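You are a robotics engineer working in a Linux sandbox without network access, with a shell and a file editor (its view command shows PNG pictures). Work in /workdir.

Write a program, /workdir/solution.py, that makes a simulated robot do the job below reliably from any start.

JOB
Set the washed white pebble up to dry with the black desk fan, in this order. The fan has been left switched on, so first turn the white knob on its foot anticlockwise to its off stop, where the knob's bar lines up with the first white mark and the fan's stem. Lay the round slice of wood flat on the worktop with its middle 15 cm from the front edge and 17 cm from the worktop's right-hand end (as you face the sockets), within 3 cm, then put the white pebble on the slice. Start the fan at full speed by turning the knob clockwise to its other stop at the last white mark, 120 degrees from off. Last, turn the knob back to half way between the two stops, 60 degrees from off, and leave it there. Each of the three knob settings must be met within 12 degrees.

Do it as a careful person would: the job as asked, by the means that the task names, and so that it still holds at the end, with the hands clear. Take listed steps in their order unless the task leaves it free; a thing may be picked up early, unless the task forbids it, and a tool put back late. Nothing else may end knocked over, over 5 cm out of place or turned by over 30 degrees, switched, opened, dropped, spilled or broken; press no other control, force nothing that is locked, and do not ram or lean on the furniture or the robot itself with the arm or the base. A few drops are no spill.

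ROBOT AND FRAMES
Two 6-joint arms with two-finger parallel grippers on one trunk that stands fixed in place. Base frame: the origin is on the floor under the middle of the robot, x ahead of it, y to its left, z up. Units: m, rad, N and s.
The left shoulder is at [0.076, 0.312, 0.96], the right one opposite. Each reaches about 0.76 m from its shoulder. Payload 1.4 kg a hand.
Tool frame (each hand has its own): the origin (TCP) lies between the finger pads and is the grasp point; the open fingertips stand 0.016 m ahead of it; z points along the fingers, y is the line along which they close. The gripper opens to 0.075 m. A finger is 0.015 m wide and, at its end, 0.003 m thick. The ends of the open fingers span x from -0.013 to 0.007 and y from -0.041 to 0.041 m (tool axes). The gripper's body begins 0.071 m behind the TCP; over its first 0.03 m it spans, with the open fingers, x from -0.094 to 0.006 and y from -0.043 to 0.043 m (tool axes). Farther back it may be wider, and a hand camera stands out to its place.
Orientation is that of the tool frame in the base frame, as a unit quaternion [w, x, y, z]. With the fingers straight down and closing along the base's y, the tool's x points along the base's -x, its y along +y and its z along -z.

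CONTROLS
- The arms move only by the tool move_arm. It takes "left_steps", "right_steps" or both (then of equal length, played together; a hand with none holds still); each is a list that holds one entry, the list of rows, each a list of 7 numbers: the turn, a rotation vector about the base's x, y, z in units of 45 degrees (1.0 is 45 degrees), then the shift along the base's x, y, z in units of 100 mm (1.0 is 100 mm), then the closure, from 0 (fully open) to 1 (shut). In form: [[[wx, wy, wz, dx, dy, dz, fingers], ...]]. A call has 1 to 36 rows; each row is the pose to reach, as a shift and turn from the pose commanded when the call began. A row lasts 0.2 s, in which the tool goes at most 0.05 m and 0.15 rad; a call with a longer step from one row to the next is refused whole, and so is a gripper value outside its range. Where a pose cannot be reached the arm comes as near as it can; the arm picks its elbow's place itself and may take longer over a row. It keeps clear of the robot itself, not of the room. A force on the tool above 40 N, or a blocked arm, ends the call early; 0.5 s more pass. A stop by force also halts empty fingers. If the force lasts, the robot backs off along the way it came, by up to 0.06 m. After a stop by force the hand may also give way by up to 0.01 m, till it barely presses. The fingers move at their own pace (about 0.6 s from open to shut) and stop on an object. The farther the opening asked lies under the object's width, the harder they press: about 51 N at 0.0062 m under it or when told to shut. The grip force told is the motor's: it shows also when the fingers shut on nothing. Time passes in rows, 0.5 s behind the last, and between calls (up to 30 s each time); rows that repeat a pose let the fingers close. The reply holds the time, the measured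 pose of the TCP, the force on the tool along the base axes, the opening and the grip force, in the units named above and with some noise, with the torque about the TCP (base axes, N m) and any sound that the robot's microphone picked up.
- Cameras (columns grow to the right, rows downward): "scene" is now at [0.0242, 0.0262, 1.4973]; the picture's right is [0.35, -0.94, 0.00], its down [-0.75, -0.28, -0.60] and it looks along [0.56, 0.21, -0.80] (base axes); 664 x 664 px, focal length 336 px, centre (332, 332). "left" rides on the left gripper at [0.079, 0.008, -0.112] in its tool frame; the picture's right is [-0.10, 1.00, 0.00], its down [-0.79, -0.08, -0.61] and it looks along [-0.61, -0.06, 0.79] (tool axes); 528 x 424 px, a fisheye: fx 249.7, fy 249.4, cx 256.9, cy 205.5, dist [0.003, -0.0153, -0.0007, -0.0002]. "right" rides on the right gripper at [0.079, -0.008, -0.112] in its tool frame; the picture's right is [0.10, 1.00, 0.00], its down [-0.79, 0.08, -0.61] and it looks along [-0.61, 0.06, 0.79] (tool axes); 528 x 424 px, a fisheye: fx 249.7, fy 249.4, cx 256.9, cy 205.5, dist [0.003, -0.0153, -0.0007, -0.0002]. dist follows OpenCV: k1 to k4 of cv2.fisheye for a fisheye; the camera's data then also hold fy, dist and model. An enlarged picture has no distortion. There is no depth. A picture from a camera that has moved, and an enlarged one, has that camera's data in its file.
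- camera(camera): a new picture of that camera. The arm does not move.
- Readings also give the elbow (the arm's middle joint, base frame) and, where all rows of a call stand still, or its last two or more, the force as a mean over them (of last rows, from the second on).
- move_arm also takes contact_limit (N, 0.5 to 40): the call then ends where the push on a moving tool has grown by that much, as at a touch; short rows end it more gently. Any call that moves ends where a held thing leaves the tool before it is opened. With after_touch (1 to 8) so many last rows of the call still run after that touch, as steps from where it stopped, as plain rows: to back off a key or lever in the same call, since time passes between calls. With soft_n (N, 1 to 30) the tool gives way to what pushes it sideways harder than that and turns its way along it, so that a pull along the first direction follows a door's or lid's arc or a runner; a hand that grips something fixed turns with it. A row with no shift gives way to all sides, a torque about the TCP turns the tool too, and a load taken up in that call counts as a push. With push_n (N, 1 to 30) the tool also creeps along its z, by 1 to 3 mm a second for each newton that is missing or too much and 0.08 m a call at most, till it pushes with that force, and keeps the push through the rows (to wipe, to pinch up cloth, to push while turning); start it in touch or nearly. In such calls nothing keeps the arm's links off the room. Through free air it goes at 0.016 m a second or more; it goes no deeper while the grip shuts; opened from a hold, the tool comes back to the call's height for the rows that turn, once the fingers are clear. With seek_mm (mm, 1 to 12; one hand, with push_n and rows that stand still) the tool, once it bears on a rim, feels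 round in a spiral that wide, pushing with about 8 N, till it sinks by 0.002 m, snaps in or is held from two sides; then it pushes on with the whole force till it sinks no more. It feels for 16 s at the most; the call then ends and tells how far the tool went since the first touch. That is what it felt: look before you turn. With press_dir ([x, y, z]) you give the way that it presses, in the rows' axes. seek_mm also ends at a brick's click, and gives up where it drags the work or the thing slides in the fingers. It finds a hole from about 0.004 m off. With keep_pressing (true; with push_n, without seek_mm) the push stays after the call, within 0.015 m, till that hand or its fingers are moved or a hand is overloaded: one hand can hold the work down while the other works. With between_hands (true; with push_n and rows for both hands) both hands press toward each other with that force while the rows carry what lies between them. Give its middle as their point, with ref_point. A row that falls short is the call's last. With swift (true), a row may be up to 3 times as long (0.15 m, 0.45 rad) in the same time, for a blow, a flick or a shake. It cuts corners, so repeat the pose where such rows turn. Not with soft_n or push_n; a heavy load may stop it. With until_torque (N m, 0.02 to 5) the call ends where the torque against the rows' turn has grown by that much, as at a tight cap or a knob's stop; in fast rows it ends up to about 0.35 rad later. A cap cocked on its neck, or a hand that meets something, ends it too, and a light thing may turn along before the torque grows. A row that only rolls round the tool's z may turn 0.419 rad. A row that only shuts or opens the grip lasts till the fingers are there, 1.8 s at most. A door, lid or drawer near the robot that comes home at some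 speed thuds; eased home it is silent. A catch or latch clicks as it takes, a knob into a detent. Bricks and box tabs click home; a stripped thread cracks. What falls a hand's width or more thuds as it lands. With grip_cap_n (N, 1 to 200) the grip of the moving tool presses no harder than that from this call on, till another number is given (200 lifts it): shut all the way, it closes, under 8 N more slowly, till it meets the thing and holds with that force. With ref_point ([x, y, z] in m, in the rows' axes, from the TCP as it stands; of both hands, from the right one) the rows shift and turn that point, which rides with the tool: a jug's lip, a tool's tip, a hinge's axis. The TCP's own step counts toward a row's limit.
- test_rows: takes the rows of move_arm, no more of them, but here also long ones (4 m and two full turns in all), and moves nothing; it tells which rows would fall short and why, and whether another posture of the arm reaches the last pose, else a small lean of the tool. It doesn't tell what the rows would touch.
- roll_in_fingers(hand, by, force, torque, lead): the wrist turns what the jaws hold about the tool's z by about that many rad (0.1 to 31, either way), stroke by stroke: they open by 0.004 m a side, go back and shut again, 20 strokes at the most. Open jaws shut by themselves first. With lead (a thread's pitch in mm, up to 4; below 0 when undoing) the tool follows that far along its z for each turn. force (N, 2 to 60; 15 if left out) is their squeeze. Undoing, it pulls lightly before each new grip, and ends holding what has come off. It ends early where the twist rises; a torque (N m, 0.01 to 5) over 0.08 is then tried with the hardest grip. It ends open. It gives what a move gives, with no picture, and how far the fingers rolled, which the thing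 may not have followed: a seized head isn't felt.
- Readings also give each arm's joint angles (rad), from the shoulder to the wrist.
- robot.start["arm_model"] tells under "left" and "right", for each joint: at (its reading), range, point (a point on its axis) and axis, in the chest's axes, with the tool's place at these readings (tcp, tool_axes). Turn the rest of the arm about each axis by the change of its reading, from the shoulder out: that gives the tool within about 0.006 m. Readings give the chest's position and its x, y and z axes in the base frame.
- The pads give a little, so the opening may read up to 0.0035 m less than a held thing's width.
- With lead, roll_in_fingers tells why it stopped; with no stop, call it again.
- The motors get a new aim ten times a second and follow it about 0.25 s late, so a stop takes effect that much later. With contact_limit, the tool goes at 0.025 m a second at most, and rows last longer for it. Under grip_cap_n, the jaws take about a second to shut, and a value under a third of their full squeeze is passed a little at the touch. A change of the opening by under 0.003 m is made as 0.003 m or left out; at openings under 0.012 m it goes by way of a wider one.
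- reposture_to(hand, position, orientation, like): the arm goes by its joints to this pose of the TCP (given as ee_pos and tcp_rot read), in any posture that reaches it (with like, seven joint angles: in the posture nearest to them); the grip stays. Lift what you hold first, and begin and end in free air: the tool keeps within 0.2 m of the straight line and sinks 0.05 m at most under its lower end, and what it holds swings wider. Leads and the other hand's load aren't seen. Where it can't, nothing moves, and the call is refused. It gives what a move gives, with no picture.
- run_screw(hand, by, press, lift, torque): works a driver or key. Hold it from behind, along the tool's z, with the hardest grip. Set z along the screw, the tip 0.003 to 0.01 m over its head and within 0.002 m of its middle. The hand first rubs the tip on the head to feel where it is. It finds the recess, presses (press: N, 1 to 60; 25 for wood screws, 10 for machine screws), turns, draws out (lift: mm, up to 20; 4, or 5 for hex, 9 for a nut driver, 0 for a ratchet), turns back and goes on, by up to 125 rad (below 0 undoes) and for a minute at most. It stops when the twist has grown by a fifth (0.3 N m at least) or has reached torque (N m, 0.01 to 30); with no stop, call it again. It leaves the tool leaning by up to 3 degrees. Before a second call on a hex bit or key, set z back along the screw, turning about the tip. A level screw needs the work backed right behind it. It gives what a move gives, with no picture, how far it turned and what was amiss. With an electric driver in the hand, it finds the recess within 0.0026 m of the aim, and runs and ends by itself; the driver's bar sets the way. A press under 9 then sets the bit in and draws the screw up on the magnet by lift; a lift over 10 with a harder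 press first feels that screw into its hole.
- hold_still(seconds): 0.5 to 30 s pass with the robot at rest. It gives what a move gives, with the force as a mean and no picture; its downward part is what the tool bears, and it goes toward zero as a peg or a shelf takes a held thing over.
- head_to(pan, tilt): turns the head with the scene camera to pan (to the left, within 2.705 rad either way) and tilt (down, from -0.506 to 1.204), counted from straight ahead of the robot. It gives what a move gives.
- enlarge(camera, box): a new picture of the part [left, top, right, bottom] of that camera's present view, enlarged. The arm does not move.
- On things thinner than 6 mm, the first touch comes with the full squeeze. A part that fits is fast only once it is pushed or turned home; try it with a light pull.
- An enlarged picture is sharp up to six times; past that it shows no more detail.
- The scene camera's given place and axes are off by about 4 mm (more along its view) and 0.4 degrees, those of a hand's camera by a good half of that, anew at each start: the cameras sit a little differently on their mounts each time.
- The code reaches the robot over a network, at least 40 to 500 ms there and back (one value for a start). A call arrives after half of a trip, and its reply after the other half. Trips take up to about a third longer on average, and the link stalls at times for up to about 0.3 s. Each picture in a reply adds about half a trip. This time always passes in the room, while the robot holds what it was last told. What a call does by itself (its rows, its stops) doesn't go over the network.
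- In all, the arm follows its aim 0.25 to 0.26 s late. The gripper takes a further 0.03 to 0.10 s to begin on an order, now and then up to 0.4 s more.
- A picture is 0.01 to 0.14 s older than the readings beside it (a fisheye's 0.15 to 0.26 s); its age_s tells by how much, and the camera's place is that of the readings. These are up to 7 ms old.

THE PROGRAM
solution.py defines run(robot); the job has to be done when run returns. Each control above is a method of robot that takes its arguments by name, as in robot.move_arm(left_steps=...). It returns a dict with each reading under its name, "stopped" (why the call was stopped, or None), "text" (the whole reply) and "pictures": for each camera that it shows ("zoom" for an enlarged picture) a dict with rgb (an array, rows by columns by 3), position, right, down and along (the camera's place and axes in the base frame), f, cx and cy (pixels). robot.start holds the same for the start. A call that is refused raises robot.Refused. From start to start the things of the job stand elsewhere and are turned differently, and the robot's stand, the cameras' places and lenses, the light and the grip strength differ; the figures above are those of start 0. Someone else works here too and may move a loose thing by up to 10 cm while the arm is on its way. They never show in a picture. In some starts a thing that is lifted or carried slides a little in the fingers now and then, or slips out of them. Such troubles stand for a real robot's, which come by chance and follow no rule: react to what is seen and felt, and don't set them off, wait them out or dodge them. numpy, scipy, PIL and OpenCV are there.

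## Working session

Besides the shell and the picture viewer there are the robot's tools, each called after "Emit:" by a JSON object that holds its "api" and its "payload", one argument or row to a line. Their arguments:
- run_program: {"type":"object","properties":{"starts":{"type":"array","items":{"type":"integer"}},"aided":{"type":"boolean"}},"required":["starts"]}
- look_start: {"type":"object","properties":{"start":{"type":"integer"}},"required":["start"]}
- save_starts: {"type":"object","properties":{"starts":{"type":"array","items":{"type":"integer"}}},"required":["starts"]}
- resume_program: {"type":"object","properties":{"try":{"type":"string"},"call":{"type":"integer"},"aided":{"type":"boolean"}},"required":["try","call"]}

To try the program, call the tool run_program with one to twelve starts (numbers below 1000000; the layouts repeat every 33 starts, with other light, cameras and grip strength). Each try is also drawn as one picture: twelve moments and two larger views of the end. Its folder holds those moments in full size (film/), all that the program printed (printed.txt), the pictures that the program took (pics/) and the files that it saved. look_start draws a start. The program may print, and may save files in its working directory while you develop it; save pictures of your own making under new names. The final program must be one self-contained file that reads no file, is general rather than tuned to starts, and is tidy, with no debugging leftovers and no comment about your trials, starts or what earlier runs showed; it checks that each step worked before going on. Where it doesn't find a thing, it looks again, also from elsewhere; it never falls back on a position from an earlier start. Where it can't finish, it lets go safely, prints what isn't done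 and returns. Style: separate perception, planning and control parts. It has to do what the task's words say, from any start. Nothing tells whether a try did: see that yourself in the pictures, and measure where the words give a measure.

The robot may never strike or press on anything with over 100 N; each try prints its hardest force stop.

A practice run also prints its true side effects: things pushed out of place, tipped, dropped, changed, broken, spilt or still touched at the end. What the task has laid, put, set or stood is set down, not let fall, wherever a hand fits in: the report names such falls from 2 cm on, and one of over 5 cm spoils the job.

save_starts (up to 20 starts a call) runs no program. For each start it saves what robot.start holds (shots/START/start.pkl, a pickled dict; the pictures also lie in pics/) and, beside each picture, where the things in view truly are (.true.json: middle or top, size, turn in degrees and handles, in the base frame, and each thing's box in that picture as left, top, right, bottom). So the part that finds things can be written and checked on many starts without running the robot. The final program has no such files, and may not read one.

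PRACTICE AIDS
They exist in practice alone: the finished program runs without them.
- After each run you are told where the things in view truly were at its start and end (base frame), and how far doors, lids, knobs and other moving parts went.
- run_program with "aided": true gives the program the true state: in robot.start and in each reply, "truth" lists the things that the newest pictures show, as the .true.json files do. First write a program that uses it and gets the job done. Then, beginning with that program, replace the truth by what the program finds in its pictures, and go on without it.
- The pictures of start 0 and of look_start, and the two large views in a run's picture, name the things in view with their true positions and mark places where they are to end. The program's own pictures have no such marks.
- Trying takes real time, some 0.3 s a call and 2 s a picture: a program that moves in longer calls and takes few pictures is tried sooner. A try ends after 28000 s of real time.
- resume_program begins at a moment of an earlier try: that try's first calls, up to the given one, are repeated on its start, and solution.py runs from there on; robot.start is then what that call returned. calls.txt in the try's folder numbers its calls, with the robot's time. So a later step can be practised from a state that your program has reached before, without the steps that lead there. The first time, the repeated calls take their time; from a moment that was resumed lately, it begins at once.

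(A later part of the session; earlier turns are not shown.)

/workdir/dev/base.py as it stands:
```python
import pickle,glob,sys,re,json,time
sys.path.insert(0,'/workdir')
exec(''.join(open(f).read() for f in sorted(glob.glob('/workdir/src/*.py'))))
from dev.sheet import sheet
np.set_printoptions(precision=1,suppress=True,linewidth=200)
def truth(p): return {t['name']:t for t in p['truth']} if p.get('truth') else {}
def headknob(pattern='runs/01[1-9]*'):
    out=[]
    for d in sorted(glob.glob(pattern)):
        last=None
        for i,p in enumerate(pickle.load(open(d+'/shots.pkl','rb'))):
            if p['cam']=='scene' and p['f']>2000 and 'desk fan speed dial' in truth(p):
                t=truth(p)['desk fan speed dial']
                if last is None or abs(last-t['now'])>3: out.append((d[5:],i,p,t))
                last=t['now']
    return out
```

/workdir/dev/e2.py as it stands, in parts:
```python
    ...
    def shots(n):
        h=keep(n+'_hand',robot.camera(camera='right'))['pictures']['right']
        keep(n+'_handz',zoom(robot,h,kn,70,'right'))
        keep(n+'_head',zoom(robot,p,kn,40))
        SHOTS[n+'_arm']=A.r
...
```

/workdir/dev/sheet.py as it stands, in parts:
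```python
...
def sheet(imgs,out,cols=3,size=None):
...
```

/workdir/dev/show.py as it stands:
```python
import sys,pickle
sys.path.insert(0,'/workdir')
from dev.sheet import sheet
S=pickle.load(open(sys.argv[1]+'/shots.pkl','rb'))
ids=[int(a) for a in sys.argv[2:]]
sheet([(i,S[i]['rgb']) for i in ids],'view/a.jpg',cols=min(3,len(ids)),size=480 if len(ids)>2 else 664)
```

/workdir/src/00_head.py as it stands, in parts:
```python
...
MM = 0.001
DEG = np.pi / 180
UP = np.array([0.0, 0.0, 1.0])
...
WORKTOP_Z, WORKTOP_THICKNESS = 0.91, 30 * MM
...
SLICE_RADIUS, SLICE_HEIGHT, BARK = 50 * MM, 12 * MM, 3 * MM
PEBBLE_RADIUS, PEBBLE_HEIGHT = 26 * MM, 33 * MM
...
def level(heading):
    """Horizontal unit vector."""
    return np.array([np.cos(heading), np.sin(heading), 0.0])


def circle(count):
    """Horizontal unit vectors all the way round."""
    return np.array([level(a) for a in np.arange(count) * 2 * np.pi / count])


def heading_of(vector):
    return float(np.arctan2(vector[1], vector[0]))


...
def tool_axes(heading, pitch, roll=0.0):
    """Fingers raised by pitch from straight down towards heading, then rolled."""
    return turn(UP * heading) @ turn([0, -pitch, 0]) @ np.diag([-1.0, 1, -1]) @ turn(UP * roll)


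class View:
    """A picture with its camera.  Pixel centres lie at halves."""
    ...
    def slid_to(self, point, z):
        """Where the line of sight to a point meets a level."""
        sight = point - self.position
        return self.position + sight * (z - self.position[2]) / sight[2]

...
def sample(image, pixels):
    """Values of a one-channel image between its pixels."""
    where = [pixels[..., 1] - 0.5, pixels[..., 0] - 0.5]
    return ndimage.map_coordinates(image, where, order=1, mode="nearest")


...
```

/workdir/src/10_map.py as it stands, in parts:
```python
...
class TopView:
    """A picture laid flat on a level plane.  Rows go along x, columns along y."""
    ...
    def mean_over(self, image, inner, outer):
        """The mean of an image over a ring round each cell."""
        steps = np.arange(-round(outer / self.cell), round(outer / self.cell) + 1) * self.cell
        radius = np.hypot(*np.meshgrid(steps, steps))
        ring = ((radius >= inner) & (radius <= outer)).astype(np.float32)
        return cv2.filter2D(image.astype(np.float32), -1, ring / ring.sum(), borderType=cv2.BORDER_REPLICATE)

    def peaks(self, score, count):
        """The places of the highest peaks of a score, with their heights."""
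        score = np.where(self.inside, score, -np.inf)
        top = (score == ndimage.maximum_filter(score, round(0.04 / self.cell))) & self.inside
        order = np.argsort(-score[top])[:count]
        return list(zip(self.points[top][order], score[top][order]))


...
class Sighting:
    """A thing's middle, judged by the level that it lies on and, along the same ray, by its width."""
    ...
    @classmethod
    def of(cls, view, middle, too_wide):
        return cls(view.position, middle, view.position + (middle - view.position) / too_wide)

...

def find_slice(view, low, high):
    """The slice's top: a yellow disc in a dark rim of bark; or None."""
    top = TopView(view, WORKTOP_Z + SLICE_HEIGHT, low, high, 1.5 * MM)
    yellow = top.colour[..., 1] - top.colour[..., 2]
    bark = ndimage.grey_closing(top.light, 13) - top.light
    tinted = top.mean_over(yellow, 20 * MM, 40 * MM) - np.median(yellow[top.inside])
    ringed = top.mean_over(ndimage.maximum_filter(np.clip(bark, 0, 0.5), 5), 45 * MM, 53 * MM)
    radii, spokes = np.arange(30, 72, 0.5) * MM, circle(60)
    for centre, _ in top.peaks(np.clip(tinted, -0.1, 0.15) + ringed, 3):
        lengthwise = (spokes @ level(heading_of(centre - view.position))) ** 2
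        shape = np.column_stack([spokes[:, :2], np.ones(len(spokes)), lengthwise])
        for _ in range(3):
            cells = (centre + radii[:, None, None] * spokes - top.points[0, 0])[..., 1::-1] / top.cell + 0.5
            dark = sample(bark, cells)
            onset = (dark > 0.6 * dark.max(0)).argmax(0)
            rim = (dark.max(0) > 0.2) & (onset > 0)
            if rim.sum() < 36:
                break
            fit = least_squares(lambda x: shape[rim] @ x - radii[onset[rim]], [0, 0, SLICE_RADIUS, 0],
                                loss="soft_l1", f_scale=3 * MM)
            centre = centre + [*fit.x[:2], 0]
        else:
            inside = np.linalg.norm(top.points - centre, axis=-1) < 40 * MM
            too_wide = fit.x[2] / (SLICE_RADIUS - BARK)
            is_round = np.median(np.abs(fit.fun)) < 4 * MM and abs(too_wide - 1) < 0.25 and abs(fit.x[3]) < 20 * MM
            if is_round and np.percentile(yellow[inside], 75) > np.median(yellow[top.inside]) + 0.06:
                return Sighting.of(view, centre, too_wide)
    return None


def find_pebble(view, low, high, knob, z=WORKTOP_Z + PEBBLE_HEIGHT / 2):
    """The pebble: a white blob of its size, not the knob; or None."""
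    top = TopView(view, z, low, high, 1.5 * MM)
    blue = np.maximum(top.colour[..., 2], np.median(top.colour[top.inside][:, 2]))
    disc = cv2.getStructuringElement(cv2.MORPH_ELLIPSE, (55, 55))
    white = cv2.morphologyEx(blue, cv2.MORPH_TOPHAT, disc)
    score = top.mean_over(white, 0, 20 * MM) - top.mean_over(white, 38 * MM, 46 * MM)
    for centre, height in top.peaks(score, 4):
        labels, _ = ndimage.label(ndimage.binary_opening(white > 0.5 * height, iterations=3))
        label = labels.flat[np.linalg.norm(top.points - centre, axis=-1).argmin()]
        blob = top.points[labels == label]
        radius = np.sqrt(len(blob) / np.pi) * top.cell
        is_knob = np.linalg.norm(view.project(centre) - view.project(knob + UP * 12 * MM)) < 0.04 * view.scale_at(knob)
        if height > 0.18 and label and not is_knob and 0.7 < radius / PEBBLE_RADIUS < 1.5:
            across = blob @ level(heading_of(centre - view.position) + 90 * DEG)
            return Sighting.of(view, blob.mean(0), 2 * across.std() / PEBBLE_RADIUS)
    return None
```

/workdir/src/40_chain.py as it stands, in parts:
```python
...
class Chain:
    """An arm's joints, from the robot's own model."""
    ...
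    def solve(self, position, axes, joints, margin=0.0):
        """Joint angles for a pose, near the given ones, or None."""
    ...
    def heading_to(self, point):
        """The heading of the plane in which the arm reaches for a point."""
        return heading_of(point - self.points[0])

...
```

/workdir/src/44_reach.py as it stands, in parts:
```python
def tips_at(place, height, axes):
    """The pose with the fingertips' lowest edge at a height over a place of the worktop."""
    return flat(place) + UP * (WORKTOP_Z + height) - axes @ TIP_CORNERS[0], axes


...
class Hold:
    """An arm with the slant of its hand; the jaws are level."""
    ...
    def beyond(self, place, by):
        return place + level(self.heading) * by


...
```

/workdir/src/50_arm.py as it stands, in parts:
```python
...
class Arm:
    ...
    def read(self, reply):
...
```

```bash
cd /workdir && for s in 19 6; do grep -B2 "^CONFIRM False" runs/021_start$s/log.txt | cut -c1-170; done; grep -h "out of reach" runs/021_*/log.txt | sort | uniq -c | cut -c1-420; python - <<'EOF'
exec(open('dev/base.py').read())
s=pickle.load(open('shots/19/start.pkl','rb')); C=Chain(s,'right'); np.set_printoptions(precision=2)
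print(C.limits)
for pl,h,hd,p in [((.448,-.083),0.045,108,37),((.448,-.083),0.0,108,37),((.448,-.083),0.08,108,37),((.43,-.10),0.07,108,37),((.448,-.083),0.045,96,37),((.448,-.083),0.045,96,42),((.448,-.083),0.045,84,42),((.448,-.083),0.045,108,46)]:
    H=Hold(C,hd*DEG,p*DEG); pos,ax=tips_at(H.beyond(np.r_[pl,0],.042),h,H.axes)
    j=np.array([C.heading_to(pos-0.2*ax[:,2]),0.7,1.0,0.9,1.57,0.0]); print(pl,h,hd,p,C.solve(pos,ax,j,margin=-0.5))
EOF
```

```text
  pic 20 camera right
SEE find_slice None true [350. 187. 916.] [543.  86. 926.]
CONFIRM False error [0. 0. 0.]
--
  pic 24 camera right
SEE find_slice None true [348. 112. 916.] [543.  86. 926.]
CONFIRM False error [0. 0. 0.]
  pic 28 camera right
SEE find_slice None true [517.  36. 916.] [624.  83. 926.]
CONFIRM False error [0. 0. 0.]
      1   !! ["right hand out of reach, approached as far as the arm can: row 5 (row 5: the arm can't take that pose from this posture; short by 0.01 m and 0.0 rad)"]
      1   !! ['left hand out of reach, approached as far as the arm can: row 18 (row 18: joint 4 at its end (1 is at the shoulder); short by 0.004 m and 0.07 rad)']
      1   !! ['left hand out of reach, approached as far as the arm can: row 2 (row 2: joint 4 at its end (1 is at the shoulder); short by 0.006 m and 0.0 rad)']
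      1   !! ['right hand out of reach, approached as far as the arm can: row 3 (row 3: joint 4 at its end (1 is at the shoulder); short by 0.007 m and 0.0 rad)']
      3   !! ['right hand out of reach, approached as far as the arm can: row 3 (row 3: joint 4 at its end (1 is at the shoulder); short by 0.008 m and 0.0 rad)']
      1   !! ['right hand out of reach, approached as far as the arm can: row 5 (row 5: joint 4 at its end (1 is at the shoulder); short by 0.013 m and 0.0 rad)']
      1   !! ['right hand out of reach, approached as far as the arm can: row 5 (row 5: the arm is stretched; short by 0.007 m and 0.0 rad)']
      1   !! ['right hand out of reach, approached as far as the arm can: row 9 (row 9: joint 4 at its end (1 is at the shoulder); short by 0.008 m and 0.052 rad)']
      1   !! ['right hand out of reach, approached as far as the arm can: row 9 (row 9: joint 4 at its end (1 is at the shoulder); short by 0.01 m and 0.052 rad)']
      1   !! ['right hand out of reach, approached as far as the arm can: row 9 (row 9: joint 4 at its end (1 is at the shoulder); short by 0.011 m and 0.052 rad)']
      1   !! ['right hand out of reach, approached as far as the arm can: row 9 (row 9: joint 4 at its end (1 is at the shoulder); short by 0.02 m and 0.105 rad)']
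[[-2.58  3.02]
 [-1.54  2.06]
 [ 0.25  3.05]
 [-1.54  1.54]
 [ 0.03  3.11]
 [-2.06  2.06]]
(0.448, -0.083) 0.045 108 37 [ 0.45  0.66  1.    1.37  0.93 -1.41]
(0.448, -0.083) 0.0 108 37 [ 0.45  0.65  1.2   1.19  0.93 -1.41]
(0.448, -0.083) 0.08 108 37 [ 0.45  0.71  0.78  1.55  0.93 -1.41]
(0.43, -0.1) 0.07 108 37 [ 0.43  0.57  1.06  1.43  0.93 -1.43]
(0.448, -0.083) 0.045 96 37 [ 0.45  0.58  1.15  1.16  0.97 -1.15]
(0.448, -0.083) 0.045 96 42 [ 0.42  0.55  1.23  1.1   0.88 -1.16]
(0.448, -0.083) 0.045 84 42 [ 0.42  0.46  1.37  0.88  0.96 -0.9 ]
(0.448, -0.083) 0.045 108 46 [ 0.39  0.65  1.08  1.34  0.77 -1.47]
```

```bash
cd /workdir && awk '/^PLAN/{n++} n==4||n==5||n==8' runs/021_start19/log.txt | grep -v "pic\|find_pebble" | cut -c1-150; python dev/show.py runs/021_start19 20 24 26; python - <<'EOF'
import pickle,cv2
from dev.sheet import sheet
A=pickle.load(open('runs/021_start19/shots.pkl','rb')); B=pickle.load(open('runs/021_start6/shots.pkl','rb'))
sheet([(20,A[20]['rgb']),(24,A[24]['rgb']),(28,A[28]['rgb']),(128,B[28]['rgb']),(130,B[30]['rgb'])],'view/a.jpg',cols=3,size=480)
EOF
```

```text
PLAN draw r h108 p37 to [447.9 -82.9]
  mv r [ 295.5   -3.1 1027.9] lag [-1.1  0.8 -2.1] dq [ 2  7 -2  4 -4 -5] F [-1.3 -2.4 -1.9] gap 0.0751 dial 0.1
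  mv r [360.6  75.4 999. ] lag [ 1.1  0.  -3.4] dq [ -3   2  11 -10  -4  -1] F [5.2 4.  3.2] gap 0.0751 dial 0.1
SEE find_slice None true [348. 112. 916.] [543.  86. 926.]
CONFIRM True error [0. 0. 0.]
  mv r [334.9 158.2 974.9] lag [ 0.2 -0.1 -2.9] dq [ 0  0 12 -8  0 -1] F [-1.7 -2.  -1.5] gap 0.0751 dial 0.1
  mv r [334.3 156.9 947.4] lag [  0.8   1.2 -37.6] dq [ 10  52  40 -49  31 -13] F [ 3.2  1.  12.5] gap 0.0751 dial 0.1
TOUCH error [ 0.   0.  21.9]
  mv r [334.3 157.  948.4] lag [  0.8   1.1 -13.7] dq [  8  19  13 -16  26 -10] F [-4.9 -6.7 -0.8] gap 0.0751 dial 0.1
  mv r [433.8 -42.2 941.5] lag [ 3.9 -5.5 -6.8] dq [-6 12  1 -3 24 -6] F [-6.  -1.8  0.2] gap 0.0751 dial 0.1
  mv r [437.5 -50.3 941.5] lag [ 3.1 -3.9 -6.8] dq [-4 13  0 -3 18 -7] F [-6.1 -1.8 -1.4] gap 0.0751 dial 0.1
  mv r [436.6 -49.8 959.6] lag [ 0.9 -0.5 -3.1] dq [ 1  8 -4  1  9  3] F [-7.1 -3.1 -2.9] gap 0.0751 dial 0.1
  !! ['right hand out of reach, approached as far as the arm can: row 5 (row 5: joint 4 at its end (1 is at the shoulder); short by 0.013 m and 0.0 ra
  mv r [ 461.4  -37.9 1011.5] lag [0. 0. 0.] dq [0 0 0 0 0 0] F [-6.2 -1.7 -5.7] gap 0.0751 dial 0.1
  mv r [ 269.5  -13.5 1017.8] lag [24.9 11.2  8. ] dq [ 25  62 -81 -17 115 -55] F [2.7 1.9 1.9] gap 0.0751 dial 0.1
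  mv r [ 422.8 -370.7 1109.5] lag [27.2 10.7 10.5] dq [ 135  112 -102  -12  233  -11] F [-4.4  2.4 -5.1] gap 0.0751 dial 0.1
SEE find_slice (array([432.1, -68.7, 922. ]), array([425.4, -67.6, 931.9])) true [430. -66. 916.] [543.  86. 926.]
THINGS [432.1 -68.7 922. ] [545.3  85.6 926.5] goal [447.9 -82.9 910. ] true [430. -66. 916.] [543.  86. 926.]
PLAN draw r h108 p37 to [447.9 -82.9]
  mv r [ 270.5  -16.3 1019.8] lag [23.9 14.   6. ] dq [ 32  82 -98  -3 114 -54] F [-1.9 -2.3 -2. ] gap 0.0751 dial 0.1
  !! ['right hand out of reach, approached as far as the arm can: row 9 (row 9: joint 4 at its end (1 is at the shoulder); short by 0.011 m and 0.052 
  mv r [ 427.3 -101.3  988.2] lag [0. 0. 0.] dq [0 0 0 0 0 0] F [-0.9  1.5 -1.5] gap 0.0751 dial 0.1
SEE find_slice (array([427.6, -51.4, 922. ]), array([429.1, -57.8, 926.1])) true [430. -66. 916.] [543.  86. 926.]
CONFIRM True error [-3.1 10.9  4.1]
  mv r [394.7 -16.7 973.6] lag [19.   7.7  1.9] dq [ -1  -8   8 -93  17   0] F [-0.4  0.1 -0.7] gap 0.0751 dial 0.1
  mv r [410.5  -8.4 979.8] lag [12.4  3.3 -2.2] dq [ -2  -5  18 -65  16  -5] F [1.7 1.  0.8] gap 0.0751 dial 0.1
  mv r [414.1  -7.5 977.5] lag [10.2  2.1 -0.9] dq [ -2 -15  30 -65  15  -3] F [5.6 3.5 1. ] gap 0.0751 dial 0.1
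  mv r [403.2 -12.2 935.9] lag [ 21.1   6.8 -22.1] dq [   3   27   38 -137   40    0] F [-1.2 -1.8  8.7] gap 0.0748 dial 0.1
TOUCH error [-3.1 10.9 10.3]
  mv r [402.7 -12.2 936.6] lag [ 21.6   6.8 -13.5] dq [   3   24    9 -106   41   -3] F [-6.5 -3.4  0.9] gap 0.0748 dial 0.1
  mv r [420.6 -26.5 936.4] lag [ 35.9  -4.1 -13.3] dq [ -19   19    3 -128   70   -2] F [-8.2 -1.   1. ] gap 0.0748 dial 0.1
  mv r [453.8 -36.1 938.1] lag [ 17.8  -5.5 -15. ] dq [ -6  18  12 -67  62 -14] F [-9.9 -1.3 -0.2] gap 0.0751 dial 0.1
  mv r [440.2 -39.9 938.7] lag [ 12.2  -3.6 -15.6] dq [  2   5  39 -79  60  -1] F [6.3 2.6 6.6] gap 0.0748 dial 0.1
  mv r [439.1 -39.4 939.3] lag [  7.7  -2.3 -16.2] dq [  9   4  43 -70  60   4] F [7.5 1.  6.1] gap 0.0748 dial 0.1
  mv r [420.3 -47.3 948.9] lag [18.8  7.9  5.4] dq [  6 -19   6 -95  24   9] F [-0.6 -1.3 -1.5] gap 0.0751 dial 0.1
  !! ['right hand out of reach, approached as far as the arm can: row 3 (row 3: joint 4 at its end (1 is at the shoulder); short by 0.008 m and 0.0 ra
  mv r [443.3 -35.2 987.7] lag [0. 0. 0.] dq [0 0 0 0 0 0] F [ 0.3  0.6 -2.7] gap 0.0751 dial 0.1
  mv r [ 269.6  -14.4 1021. ] lag [24.8 12.1  4.8] dq [ 25  66 -72 -27 113 -52] F [4.7 2.5 1.6] gap 0.0751 dial 0.1
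  mv r [ 422.  -368.2 1111.3] lag [28.   8.2  8.7] dq [121 113 -94 -24 217  -8] F [-3.3  1.1 -3.2] gap 0.0751 dial 0.1
SEE find_slice (array([427.8, -84.3, 922. ]), array([422.5, -83.2, 929.9])) true [426. -82. 916.] [543.  86. 926.]
THINGS [427.8 -84.3 922. ] [545.5  85.6 926.5] goal [447.9 -82.9 910. ] true [426. -82. 916.] [543.  86. 926.]
PLAN draw r h108 p37 to [447.9 -82.9]
  mv r [ 274.5  -14.1 1030.6] lag [19.9 11.8 -4.8] dq [ 24  72 -49 -31  88 -52] F [-1.9 -2.8 -2.4] gap 0.0751 dial 0.1
  !! ['right hand out of reach, approached as far as the arm can: row 9 (row 9: joint 4 at its end (1 is at the shoulder); short by 0.01 m and 0.052 r
  mv r [433.7 -62.2 999.4] lag [0. 0. 0.] dq [0 0 0 0 0 0] F [-9.8 -1.5 -7.6] gap 0.0751 dial 0.1
SEE find_slice (array([415.2, -20.5, 922. ]), array([417.9, -28. , 927.4])) true [419. -39. 916.] [543.  86. 926.]
CONFIRM True error [-3.4 13.5  5.4]
  mv r [395.4  21.5 972.9] lag [18.6  8.3  5.4] dq [ -4  -5  -8 -77  14  -8] F [-1.4 -0.1 -2.8] gap 0.0751 dial 0.1
  mv r [399.   24.4 978.7] lag [15.   5.   2.8] dq [ -4  -1  -7 -57  17  -7] F [6.2 4.4 1.1] gap 0.0751 dial 0.1
  mv r [399.6  22.4 980.7] lag [14.4  5.2  1.1] dq [ -3  -3   3 -64  16  -4] F [-3.7 -1.5 -3.6] gap 0.0751 dial 0.1
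  mv r [390.8  18.  937.2] lag [ 23.2   9.6 -22. ] dq [  -1   29   39 -147   31   -4] F [ 1.1 -0.1  9.8] gap 0.0748 dial 0.1
TOUCH error [-3.4 13.5 11.5]
  mv r [390.2  17.7 937.5] lag [ 23.8   9.9 -13.2] dq [  -1   30    2 -112   33   -4] F [-7.4 -4.8  1.6] gap 0.0748 dial 0.1
  mv r [427.  -20.3 936.3] lag [ 31.4  -4.3 -12. ] dq [ -21   17    6 -112   56    0] F [-8.8 -0.4  0.8] gap 0.0748 dial 0.1
  mv r [442.5 -37.4 936.5] lag [ 24.   -1.8 -12.2] dq [ -7  18   3 -91  53  -9] F [-7.1  0.   0. ] gap 0.0751 dial 0.1
  mv r [441.5 -36.2 937.6] lag [ 17.2  -0.7 -13.3] dq [  0   8  26 -89  52  -4] F [7.1 3.1 6.6] gap 0.0748 dial 0.1
  mv r [439.  -35.4 938.5] lag [ 12.6  -0.5 -14.2] dq [  5  10  27 -75  53  -1] F [6.8 3.  6.1] gap 0.0748 dial 0.1
  mv r [420.1 -44.1 944.8] lag [18.9  8.7  8.7] dq [  4 -26   8 -97  16   6] F [ 2.7  1.5 -0.8] gap 0.0751 dial 0.1
  !! ['right hand out of reach, approached as far as the arm can: row 3 (row 3: joint 4 at its end (1 is at the shoulder); short by 0.008 m and 0.0 ra
  mv r [443.8 -31.7 989.6] lag [0. 0. 0.] dq [0 0 0 0 0 0] F [ 0.8  1.  -2.1] gap 0.0751 dial 0.1
  mv r [ 267.3  -15.8 1018.1] lag [27.1 13.5  7.7] dq [ 31  72 -89 -21 128 -62] F [3.8 2.4 1.6] gap 0.0751 dial 0.1
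  mv r [ 421.1 -371.5 1111.3] lag [28.9 11.5  8.7] dq [145 116 -97 -22 249 -15] F [-2.4  0.1 -2.2] gap 0.0751 dial 0.1
SEE find_slice (array([410.8, -60.7, 922. ]), array([406.4, -60. , 928.9])) true [409. -58. 916.] [543.  86. 926.]
THINGS [410.8 -60.7 922. ] [545.4  85.7 926.5] goal [447.9 -82.9 910. ] true [409. -58. 916.] [543.  86. 926.]
```

View /workdir/view/a.jpg

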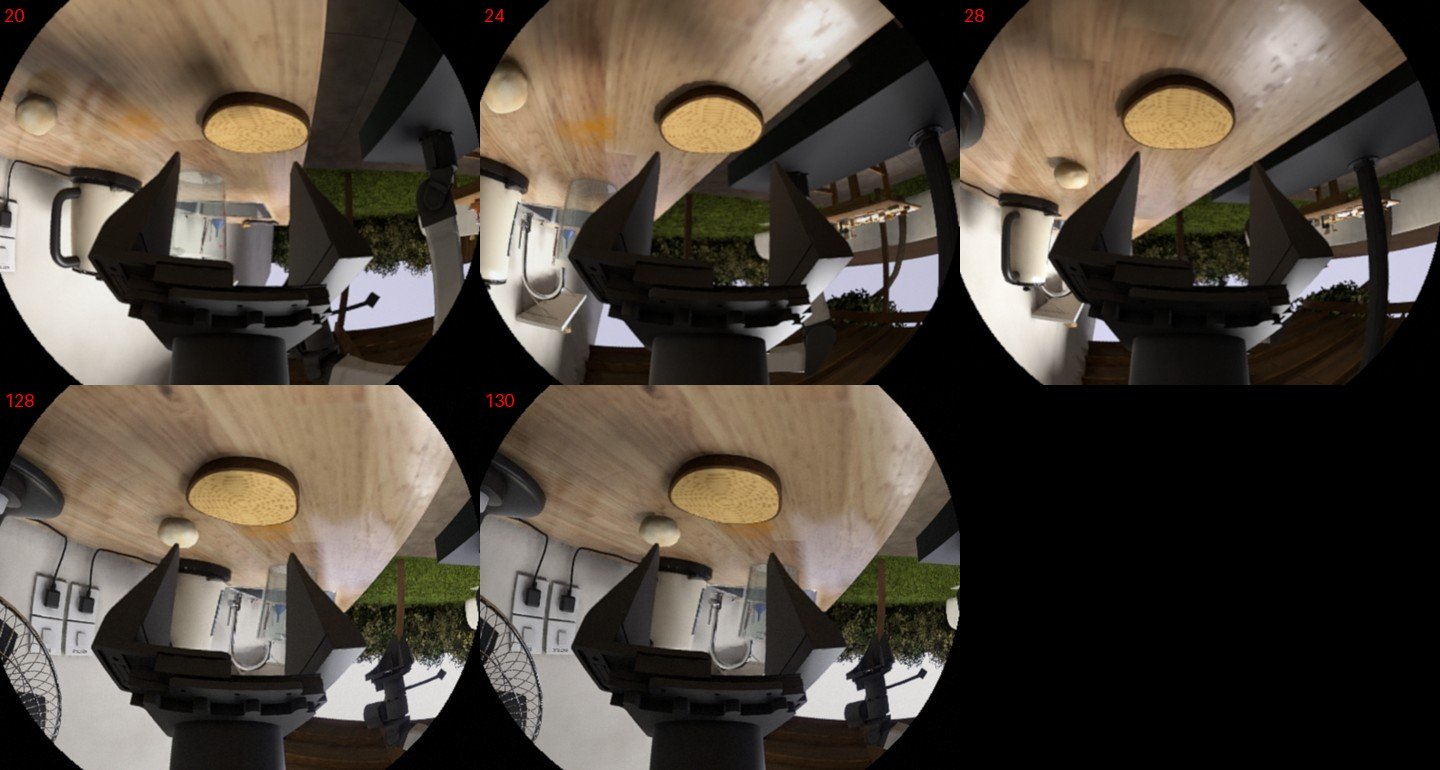

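```bash
cd /workdir && python - <<'EOF'
exec(open('dev/base.py').read())
s=pickle.load(open('shots/19/start.pkl','rb')); C=Chain(s,'right'); np.set_printoptions(precision=3)
ax=tool_axes(108*DEG,37*DEG)
for z in (0.9565,0.98,0.99,1.0,1.005,1.016):
    pos=np.array([.4375,-.0503,z]); j=np.array([C.heading_to(pos-0.2*ax[:,2]),0.7,1.0,0.9,1.57,0.0]); print(z,C.solve(pos,ax,j,margin=-0.5))
print(s['arm_model']['right']['range'])
EOF
cat > dev/t10.py <<'EOF'
exec(open('dev/base.py').read())
import os
if not os.path.exists('dev/slices.pkl') or len(sys.argv)>1:
    out=[]
    for d in sorted(glob.glob('runs/019*')+glob.glob('runs/0[2-9]*')):
        if not os.path.exists(d+'/shots.pkl'): continue
        S=pickle.load(open(d+'/shots.pkl','rb')); L=open(d+'/log.txt').read(); seen=set()
        for m in re.finditer(r'pic (\d+) (\w+) (\w+)\nSEE find_slice',L):
            p=S[int(m[1])]; T=truth(p)
            if 'wood plaque' not in T: continue
            c=np.array(T['wood plaque']['centre'])+UP*.006; key=(m[3],*c.round(2))
            if key in seen: continue
            seen.add(key); out.append((d[5:]+':'+m[1],m[3],{k:v for k,v in p.items() if k!='truth'},c))
    for i in range(33):
        s=pickle.load(open(f'shots/{i}/start.pkl','rb')); T={t['name']:t for t in json.load(open(f'shots/{i}/pics/000_scene.true.json'))['things']}
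        out.append((f'raw{i}','scene',s['pictures']['scene'],np.array(T['wood plaque']['centre'])+UP*.006))
    pickle.dump(out,open('dev/slices.pkl','wb'))
E=[]
for n,cam,p,c in pickle.load(open('dev/slices.pkl','rb')):
    v=View(p); ax=level(heading_of(c-v.position)); R=np.array([ax,np.cross(UP,ax),UP])
    r=find_slice(v,c-.13,c+.13) if cam!='scene' else find_slice(v,c-.25,c+.25)
    if cam=='scene' and r: E.append(R@(r.by_level-c)/MM)
    else: print(n,cam,r and ('level',np.round(R@(r.by_level-c)/MM).tolist()[:2],'width',np.round(R@(r.by_width-c)/MM).tolist()))
E=np.array(E); print(len(E),E.mean(0),E.std(0),np.abs(E).max(0))
EOF
python dev/t10.py
```

```text
0.9565 [ 0.441  0.657  1.074  1.316  0.931 -1.412]
0.98 [ 0.441  0.674  0.952  1.421  0.931 -1.412]
0.99 [ 0.441  0.686  0.89   1.47   0.931 -1.412]
1.0 [ 0.441  0.703  0.82   1.523  0.931 -1.412]
1.005 [ 0.441  0.714  0.781  1.552  0.931 -1.412]
1.016 [ 0.441  0.744  0.682  1.621  0.931 -1.412]
[[-2.58309, 3.01942], [-1.53589, 2.05949], [0.0, 0.0], [0.03491, 3.05433], [-1.53589, 1.53589], [0.03491, 3.10669], [-2.05949, 2.05949]]
019_start0:7 left ('level', [-5.0, -3.0], 'width', [-7.0, -3.0, 1.0])
019_start0:11 right ('level', [5.0, 1.0], 'width', [-5.0, 1.0, 5.0])
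019_start1:7 left ('level', [-0.0, 3.0], 'width', [-4.0, 3.0, 2.0])
019_start1:11 right ('level', [1.0, -2.0], 'width', [0.0, -2.0, 1.0])
019_start12:7 right ('level', [-11.0, 2.0], 'width', [-5.0, 2.0, -4.0])
019_start17:7 left ('level', [13.0, -4.0], 'width', [4.0, -3.0, 5.0])
019_start17:11 right ('level', [-16.0, -2.0], 'width', [-7.0, -2.0, -5.0])
019_start19:7 right ('level', [32.0, 30.0], 'width', [3.0, 25.0, 16.0])
019_start5:7 left ('level', [9.0, -4.0], 'width', [-2.0, -4.0, 7.0])
019_start5:11 right ('level', [41.0, 1.0], 'width', [8.0, 1.0, 14.0])
020_start12:23 right ('level', [-13.0, 4.0], 'width', [-7.0, 4.0, -4.0])
020_start3:22 right ('level', [-8.0, -5.0], 'width', [-1.0, -5.0, -4.0])
020_start5:23 left ('level', [9.0, -6.0], 'width', [-1.0, -5.0, 6.0])
020_start5:29 right ('level', [37.0, -3.0], 'width', [11.0, -3.0, 12.0])
021_start10:21 left ('level', [-8.0, -12.0], 'width', [-10.0, -12.0, 1.0])
021_start10:23 right ('level', [21.0, -6.0], 'width', [3.0, -6.0, 9.0])
021_start19:20 right None
021_start19:24 right None
021_start19:28 right ('level', [15.0, -1.0], 'width', [8.0, -1.0, 4.0])
021_start19:30 right ('level', [14.0, -1.0], 'width', [9.0, -1.0, 4.0])
021_start19:32 right ('level', [3.0, 21.0], 'width', [-7.0, 20.0, 7.0])
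021_start19:34 right ('level', [18.0, -3.0], 'width', [10.0, -3.0, 6.0])
021_start19:36 left ('level', [7.0, -2.0], 'width', [0.0, -2.0, 4.0])
021_start19:38 right ('level', [20.0, -2.0], 'width', [12.0, -2.0, 5.0])
021_start6:28 right None
71 [-0.1 -0.1  0. ] [4.4 3.8 0. ] [10.8 11.   0. ]
```

```bash
cd /workdir && python - <<'EOF'
exec(open('dev/base.py').read())
D={n:(cam,p,c) for n,cam,p,c in pickle.load(open('dev/slices.pkl','rb'))}
ims=[]
for n in ['021_start19:20','021_start19:24','021_start6:28','020_start5:29','raw7','raw13']:
    cam,p,c=D[n]; top=TopView(View(p),c[2],c-.13,c+.13,1.5*MM)
    y=top.colour[...,1]-top.colour[...,2]; y2=top.colour[...,0]-top.colour[...,2]
    g=lambda a,k:np.repeat(np.clip(128+(a-np.median(a))*k,0,255).astype(np.uint8)[...,None],3,2)
    ims.append(np.vstack([np.clip(np.exp(top.colour)-8,0,255).astype(np.uint8),g(y,300),g(y+0.5*top.light,250)]))
h=min(i.shape[0] for i in ims)
cv2.imwrite('view/a.jpg',cv2.resize(np.hstack([i[:h] for i in ims])[...,::-1],None,fx=1.3,fy=1.3))
EOF
```

```text
(no output)
```

View /workdir/view/a.jpg

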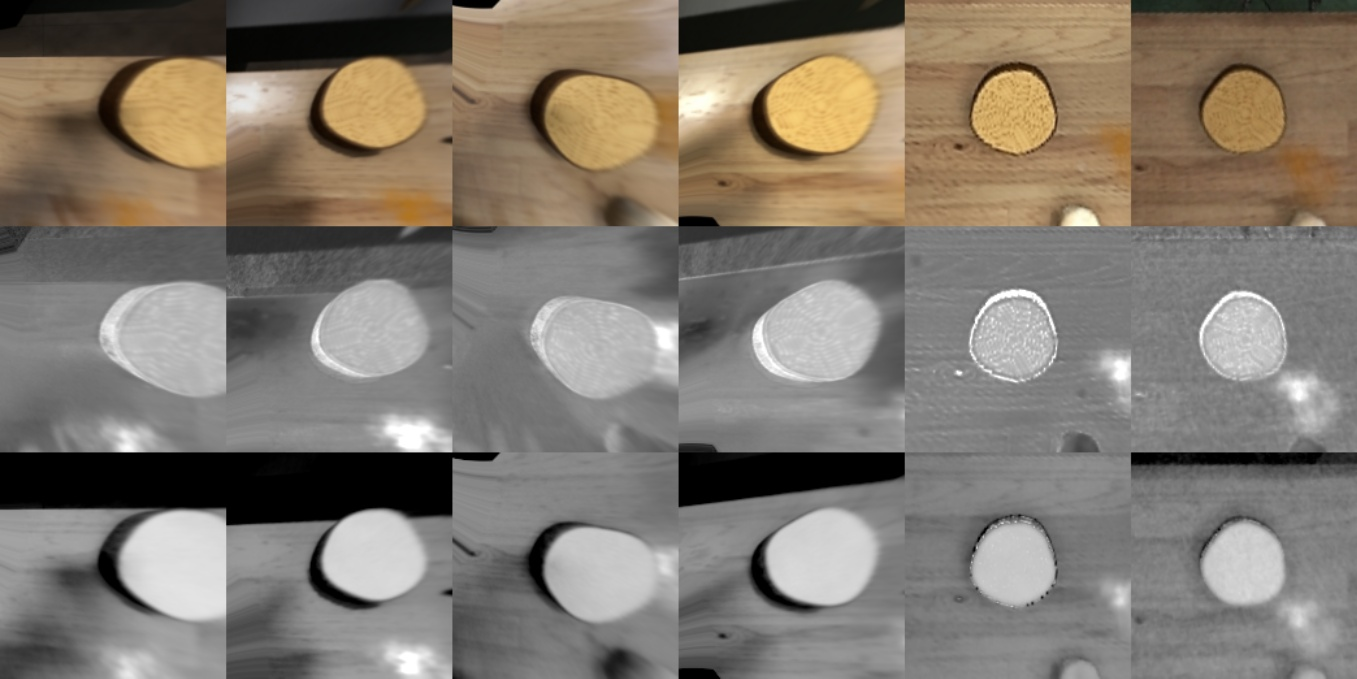

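```bash
cd /workdir && cp src/10_map.py dev/10_map_old.py && python - <<'EOF'
f='src/10_map.py'
s=open(f).read()
a=s.index('def find_slice('); b=s.index('def find_pebble(')
s=s[:a]+'''def find_slice(view, low, high, rise=0.0):
    """The slice's top, a sharp-edged yellow disc, sought at about a rise over its level; or None."""
    z = WORKTOP_Z + SLICE_HEIGHT
    top = TopView(view, z + rise, low, high, 1.5 * MM)
    tone = top.colour[..., 1] - top.colour[..., 2] + 0.5 * top.light
    lit = top.inside & (top.light > np.percentile(top.light, 90) - 1)
    bright = np.clip(tone - np.median(tone[lit]), 0, 0.3)
    score = top.mean_over(bright, 0, 38 * MM) - top.mean_over(bright, 58 * MM, 68 * MM)
    radii, spokes = np.arange(24, 76, 0.5) * MM, circle(60)
    for centre, _ in top.peaks(score, 4):
        lengthwise = (spokes @ level(heading_of(centre - view.position))) ** 2
        shape = np.column_stack([spokes[:, :2], np.ones(len(spokes)), lengthwise])
        for _ in range(3):
            cells = (centre + radii[:, None, None] * spokes - top.points[0, 0])[..., 1::-1] / top.cell + 0.5
            fall = -12.5 * ndimage.gaussian_filter1d(sample(tone, cells), 5, axis=0, order=1)
            edge = (fall > np.clip(0.6 * fall.max(0), 0.1, 0.2)) & (fall >= ndimage.maximum_filter1d(fall, 9, axis=0))
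            reach = radii[edge.argmax(0)]
            rim = reach > radii[0]
            if rim.sum() < 40:
                break
            fit = least_squares(lambda x: shape[rim] @ x - reach[rim], [0, 0, SLICE_RADIUS, 0],
                                loss="soft_l1", f_scale=3 * MM)
            centre = centre + [*fit.x[:2], 0]
        else:
            too_wide = fit.x[2] / (SLICE_RADIUS - BARK)
            if np.median(np.abs(fit.fun)) < 3.5 * MM and abs(too_wide - 1) < 0.2 and abs(fit.x[3]) < 18 * MM:
                return Sighting.of(view, centre, too_wide, z)
    return None


'''+s[b:]
s=s.replace('''    def of(cls, view, middle, too_wide):
        return cls(view.position, middle, view''','''    def of(cls, view, middle, too_wide, z):
        return cls(view.position, view.slid_to(middle, z), view''')
s=s.replace("2 * across.std() / PEBBLE_RADIUS)","2 * across.std() / PEBBLE_RADIUS, z)")
open(f,'w').write(s)
s=open('dev/t10.py').read()
s=s.replace("r=find_slice(v,c-.13,c+.13) if cam","r=next(filter(None,(find_slice(v,c-.14,c+.14,k*MM) for k in (0,20,-15,35))),None) if cam")
open('dev/t10.py','w').write(s)
EOF
python dev/t10.py
```

```text
019_start0:7 left ('level', [-4.0, -3.0], 'width', [-3.0, -3.0, -0.0])
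019_start0:11 right ('level', [7.0, 2.0], 'width', [-1.0, 2.0, 3.0])
019_start1:7 left ('level', [4.0, 4.0], 'width', [3.0, 4.0, 0.0])
019_start1:11 right ('level', [1.0, -2.0], 'width', [1.0, -2.0, 0.0])
019_start12:7 right ('level', [-10.0, 2.0], 'width', [-2.0, 2.0, -5.0])
019_start17:7 left ('level', [14.0, -3.0], 'width', [7.0, -3.0, 4.0])
019_start17:11 right ('level', [-16.0, -2.0], 'width', [-6.0, -2.0, -5.0])
019_start19:7 right ('level', [36.0, 31.0], 'width', [9.0, 26.0, 14.0])
019_start5:7 left ('level', [9.0, -5.0], 'width', [0.0, -4.0, 5.0])
019_start5:11 right ('level', [41.0, 2.0], 'width', [6.0, 2.0, 16.0])
020_start12:23 right ('level', [-12.0, 4.0], 'width', [-3.0, 4.0, -6.0])
020_start3:22 right ('level', [-9.0, -5.0], 'width', [0.0, -5.0, -5.0])
020_start5:23 left ('level', [9.0, -5.0], 'width', [2.0, -5.0, 5.0])
020_start5:29 right ('level', [37.0, -3.0], 'width', [10.0, -3.0, 12.0])
021_start10:21 left ('level', [-9.0, -12.0], 'width', [-10.0, -12.0, 1.0])
021_start10:23 right ('level', [25.0, -6.0], 'width', [11.0, -6.0, 7.0])
021_start19:20 right ('level', [84.0, 23.0], 'width', [20.0, 17.0, 23.0])
021_start19:24 right ('level', [42.0, -2.0], 'width', [17.0, -2.0, 14.0])
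021_start19:28 right ('level', [14.0, -1.0], 'width', [8.0, -1.0, 3.0])
021_start19:30 right ('level', [13.0, -1.0], 'width', [8.0, -1.0, 3.0])
021_start19:32 right ('level', [0.0, 21.0], 'width', [-9.0, 20.0, 7.0])
021_start19:34 right ('level', [18.0, -3.0], 'width', [11.0, -3.0, 5.0])
021_start19:36 left ('level', [7.0, -1.0], 'width', [2.0, -1.0, 3.0])
021_start19:38 right ('level', [18.0, -2.0], 'width', [10.0, -2.0, 5.0])
021_start6:28 right ('level', [37.0, 9.0], 'width', [10.0, 8.0, 12.0])
71 [ 0.  -0.1  0. ] [4.3 3.8 0. ] [11.  10.7  0. ]
```

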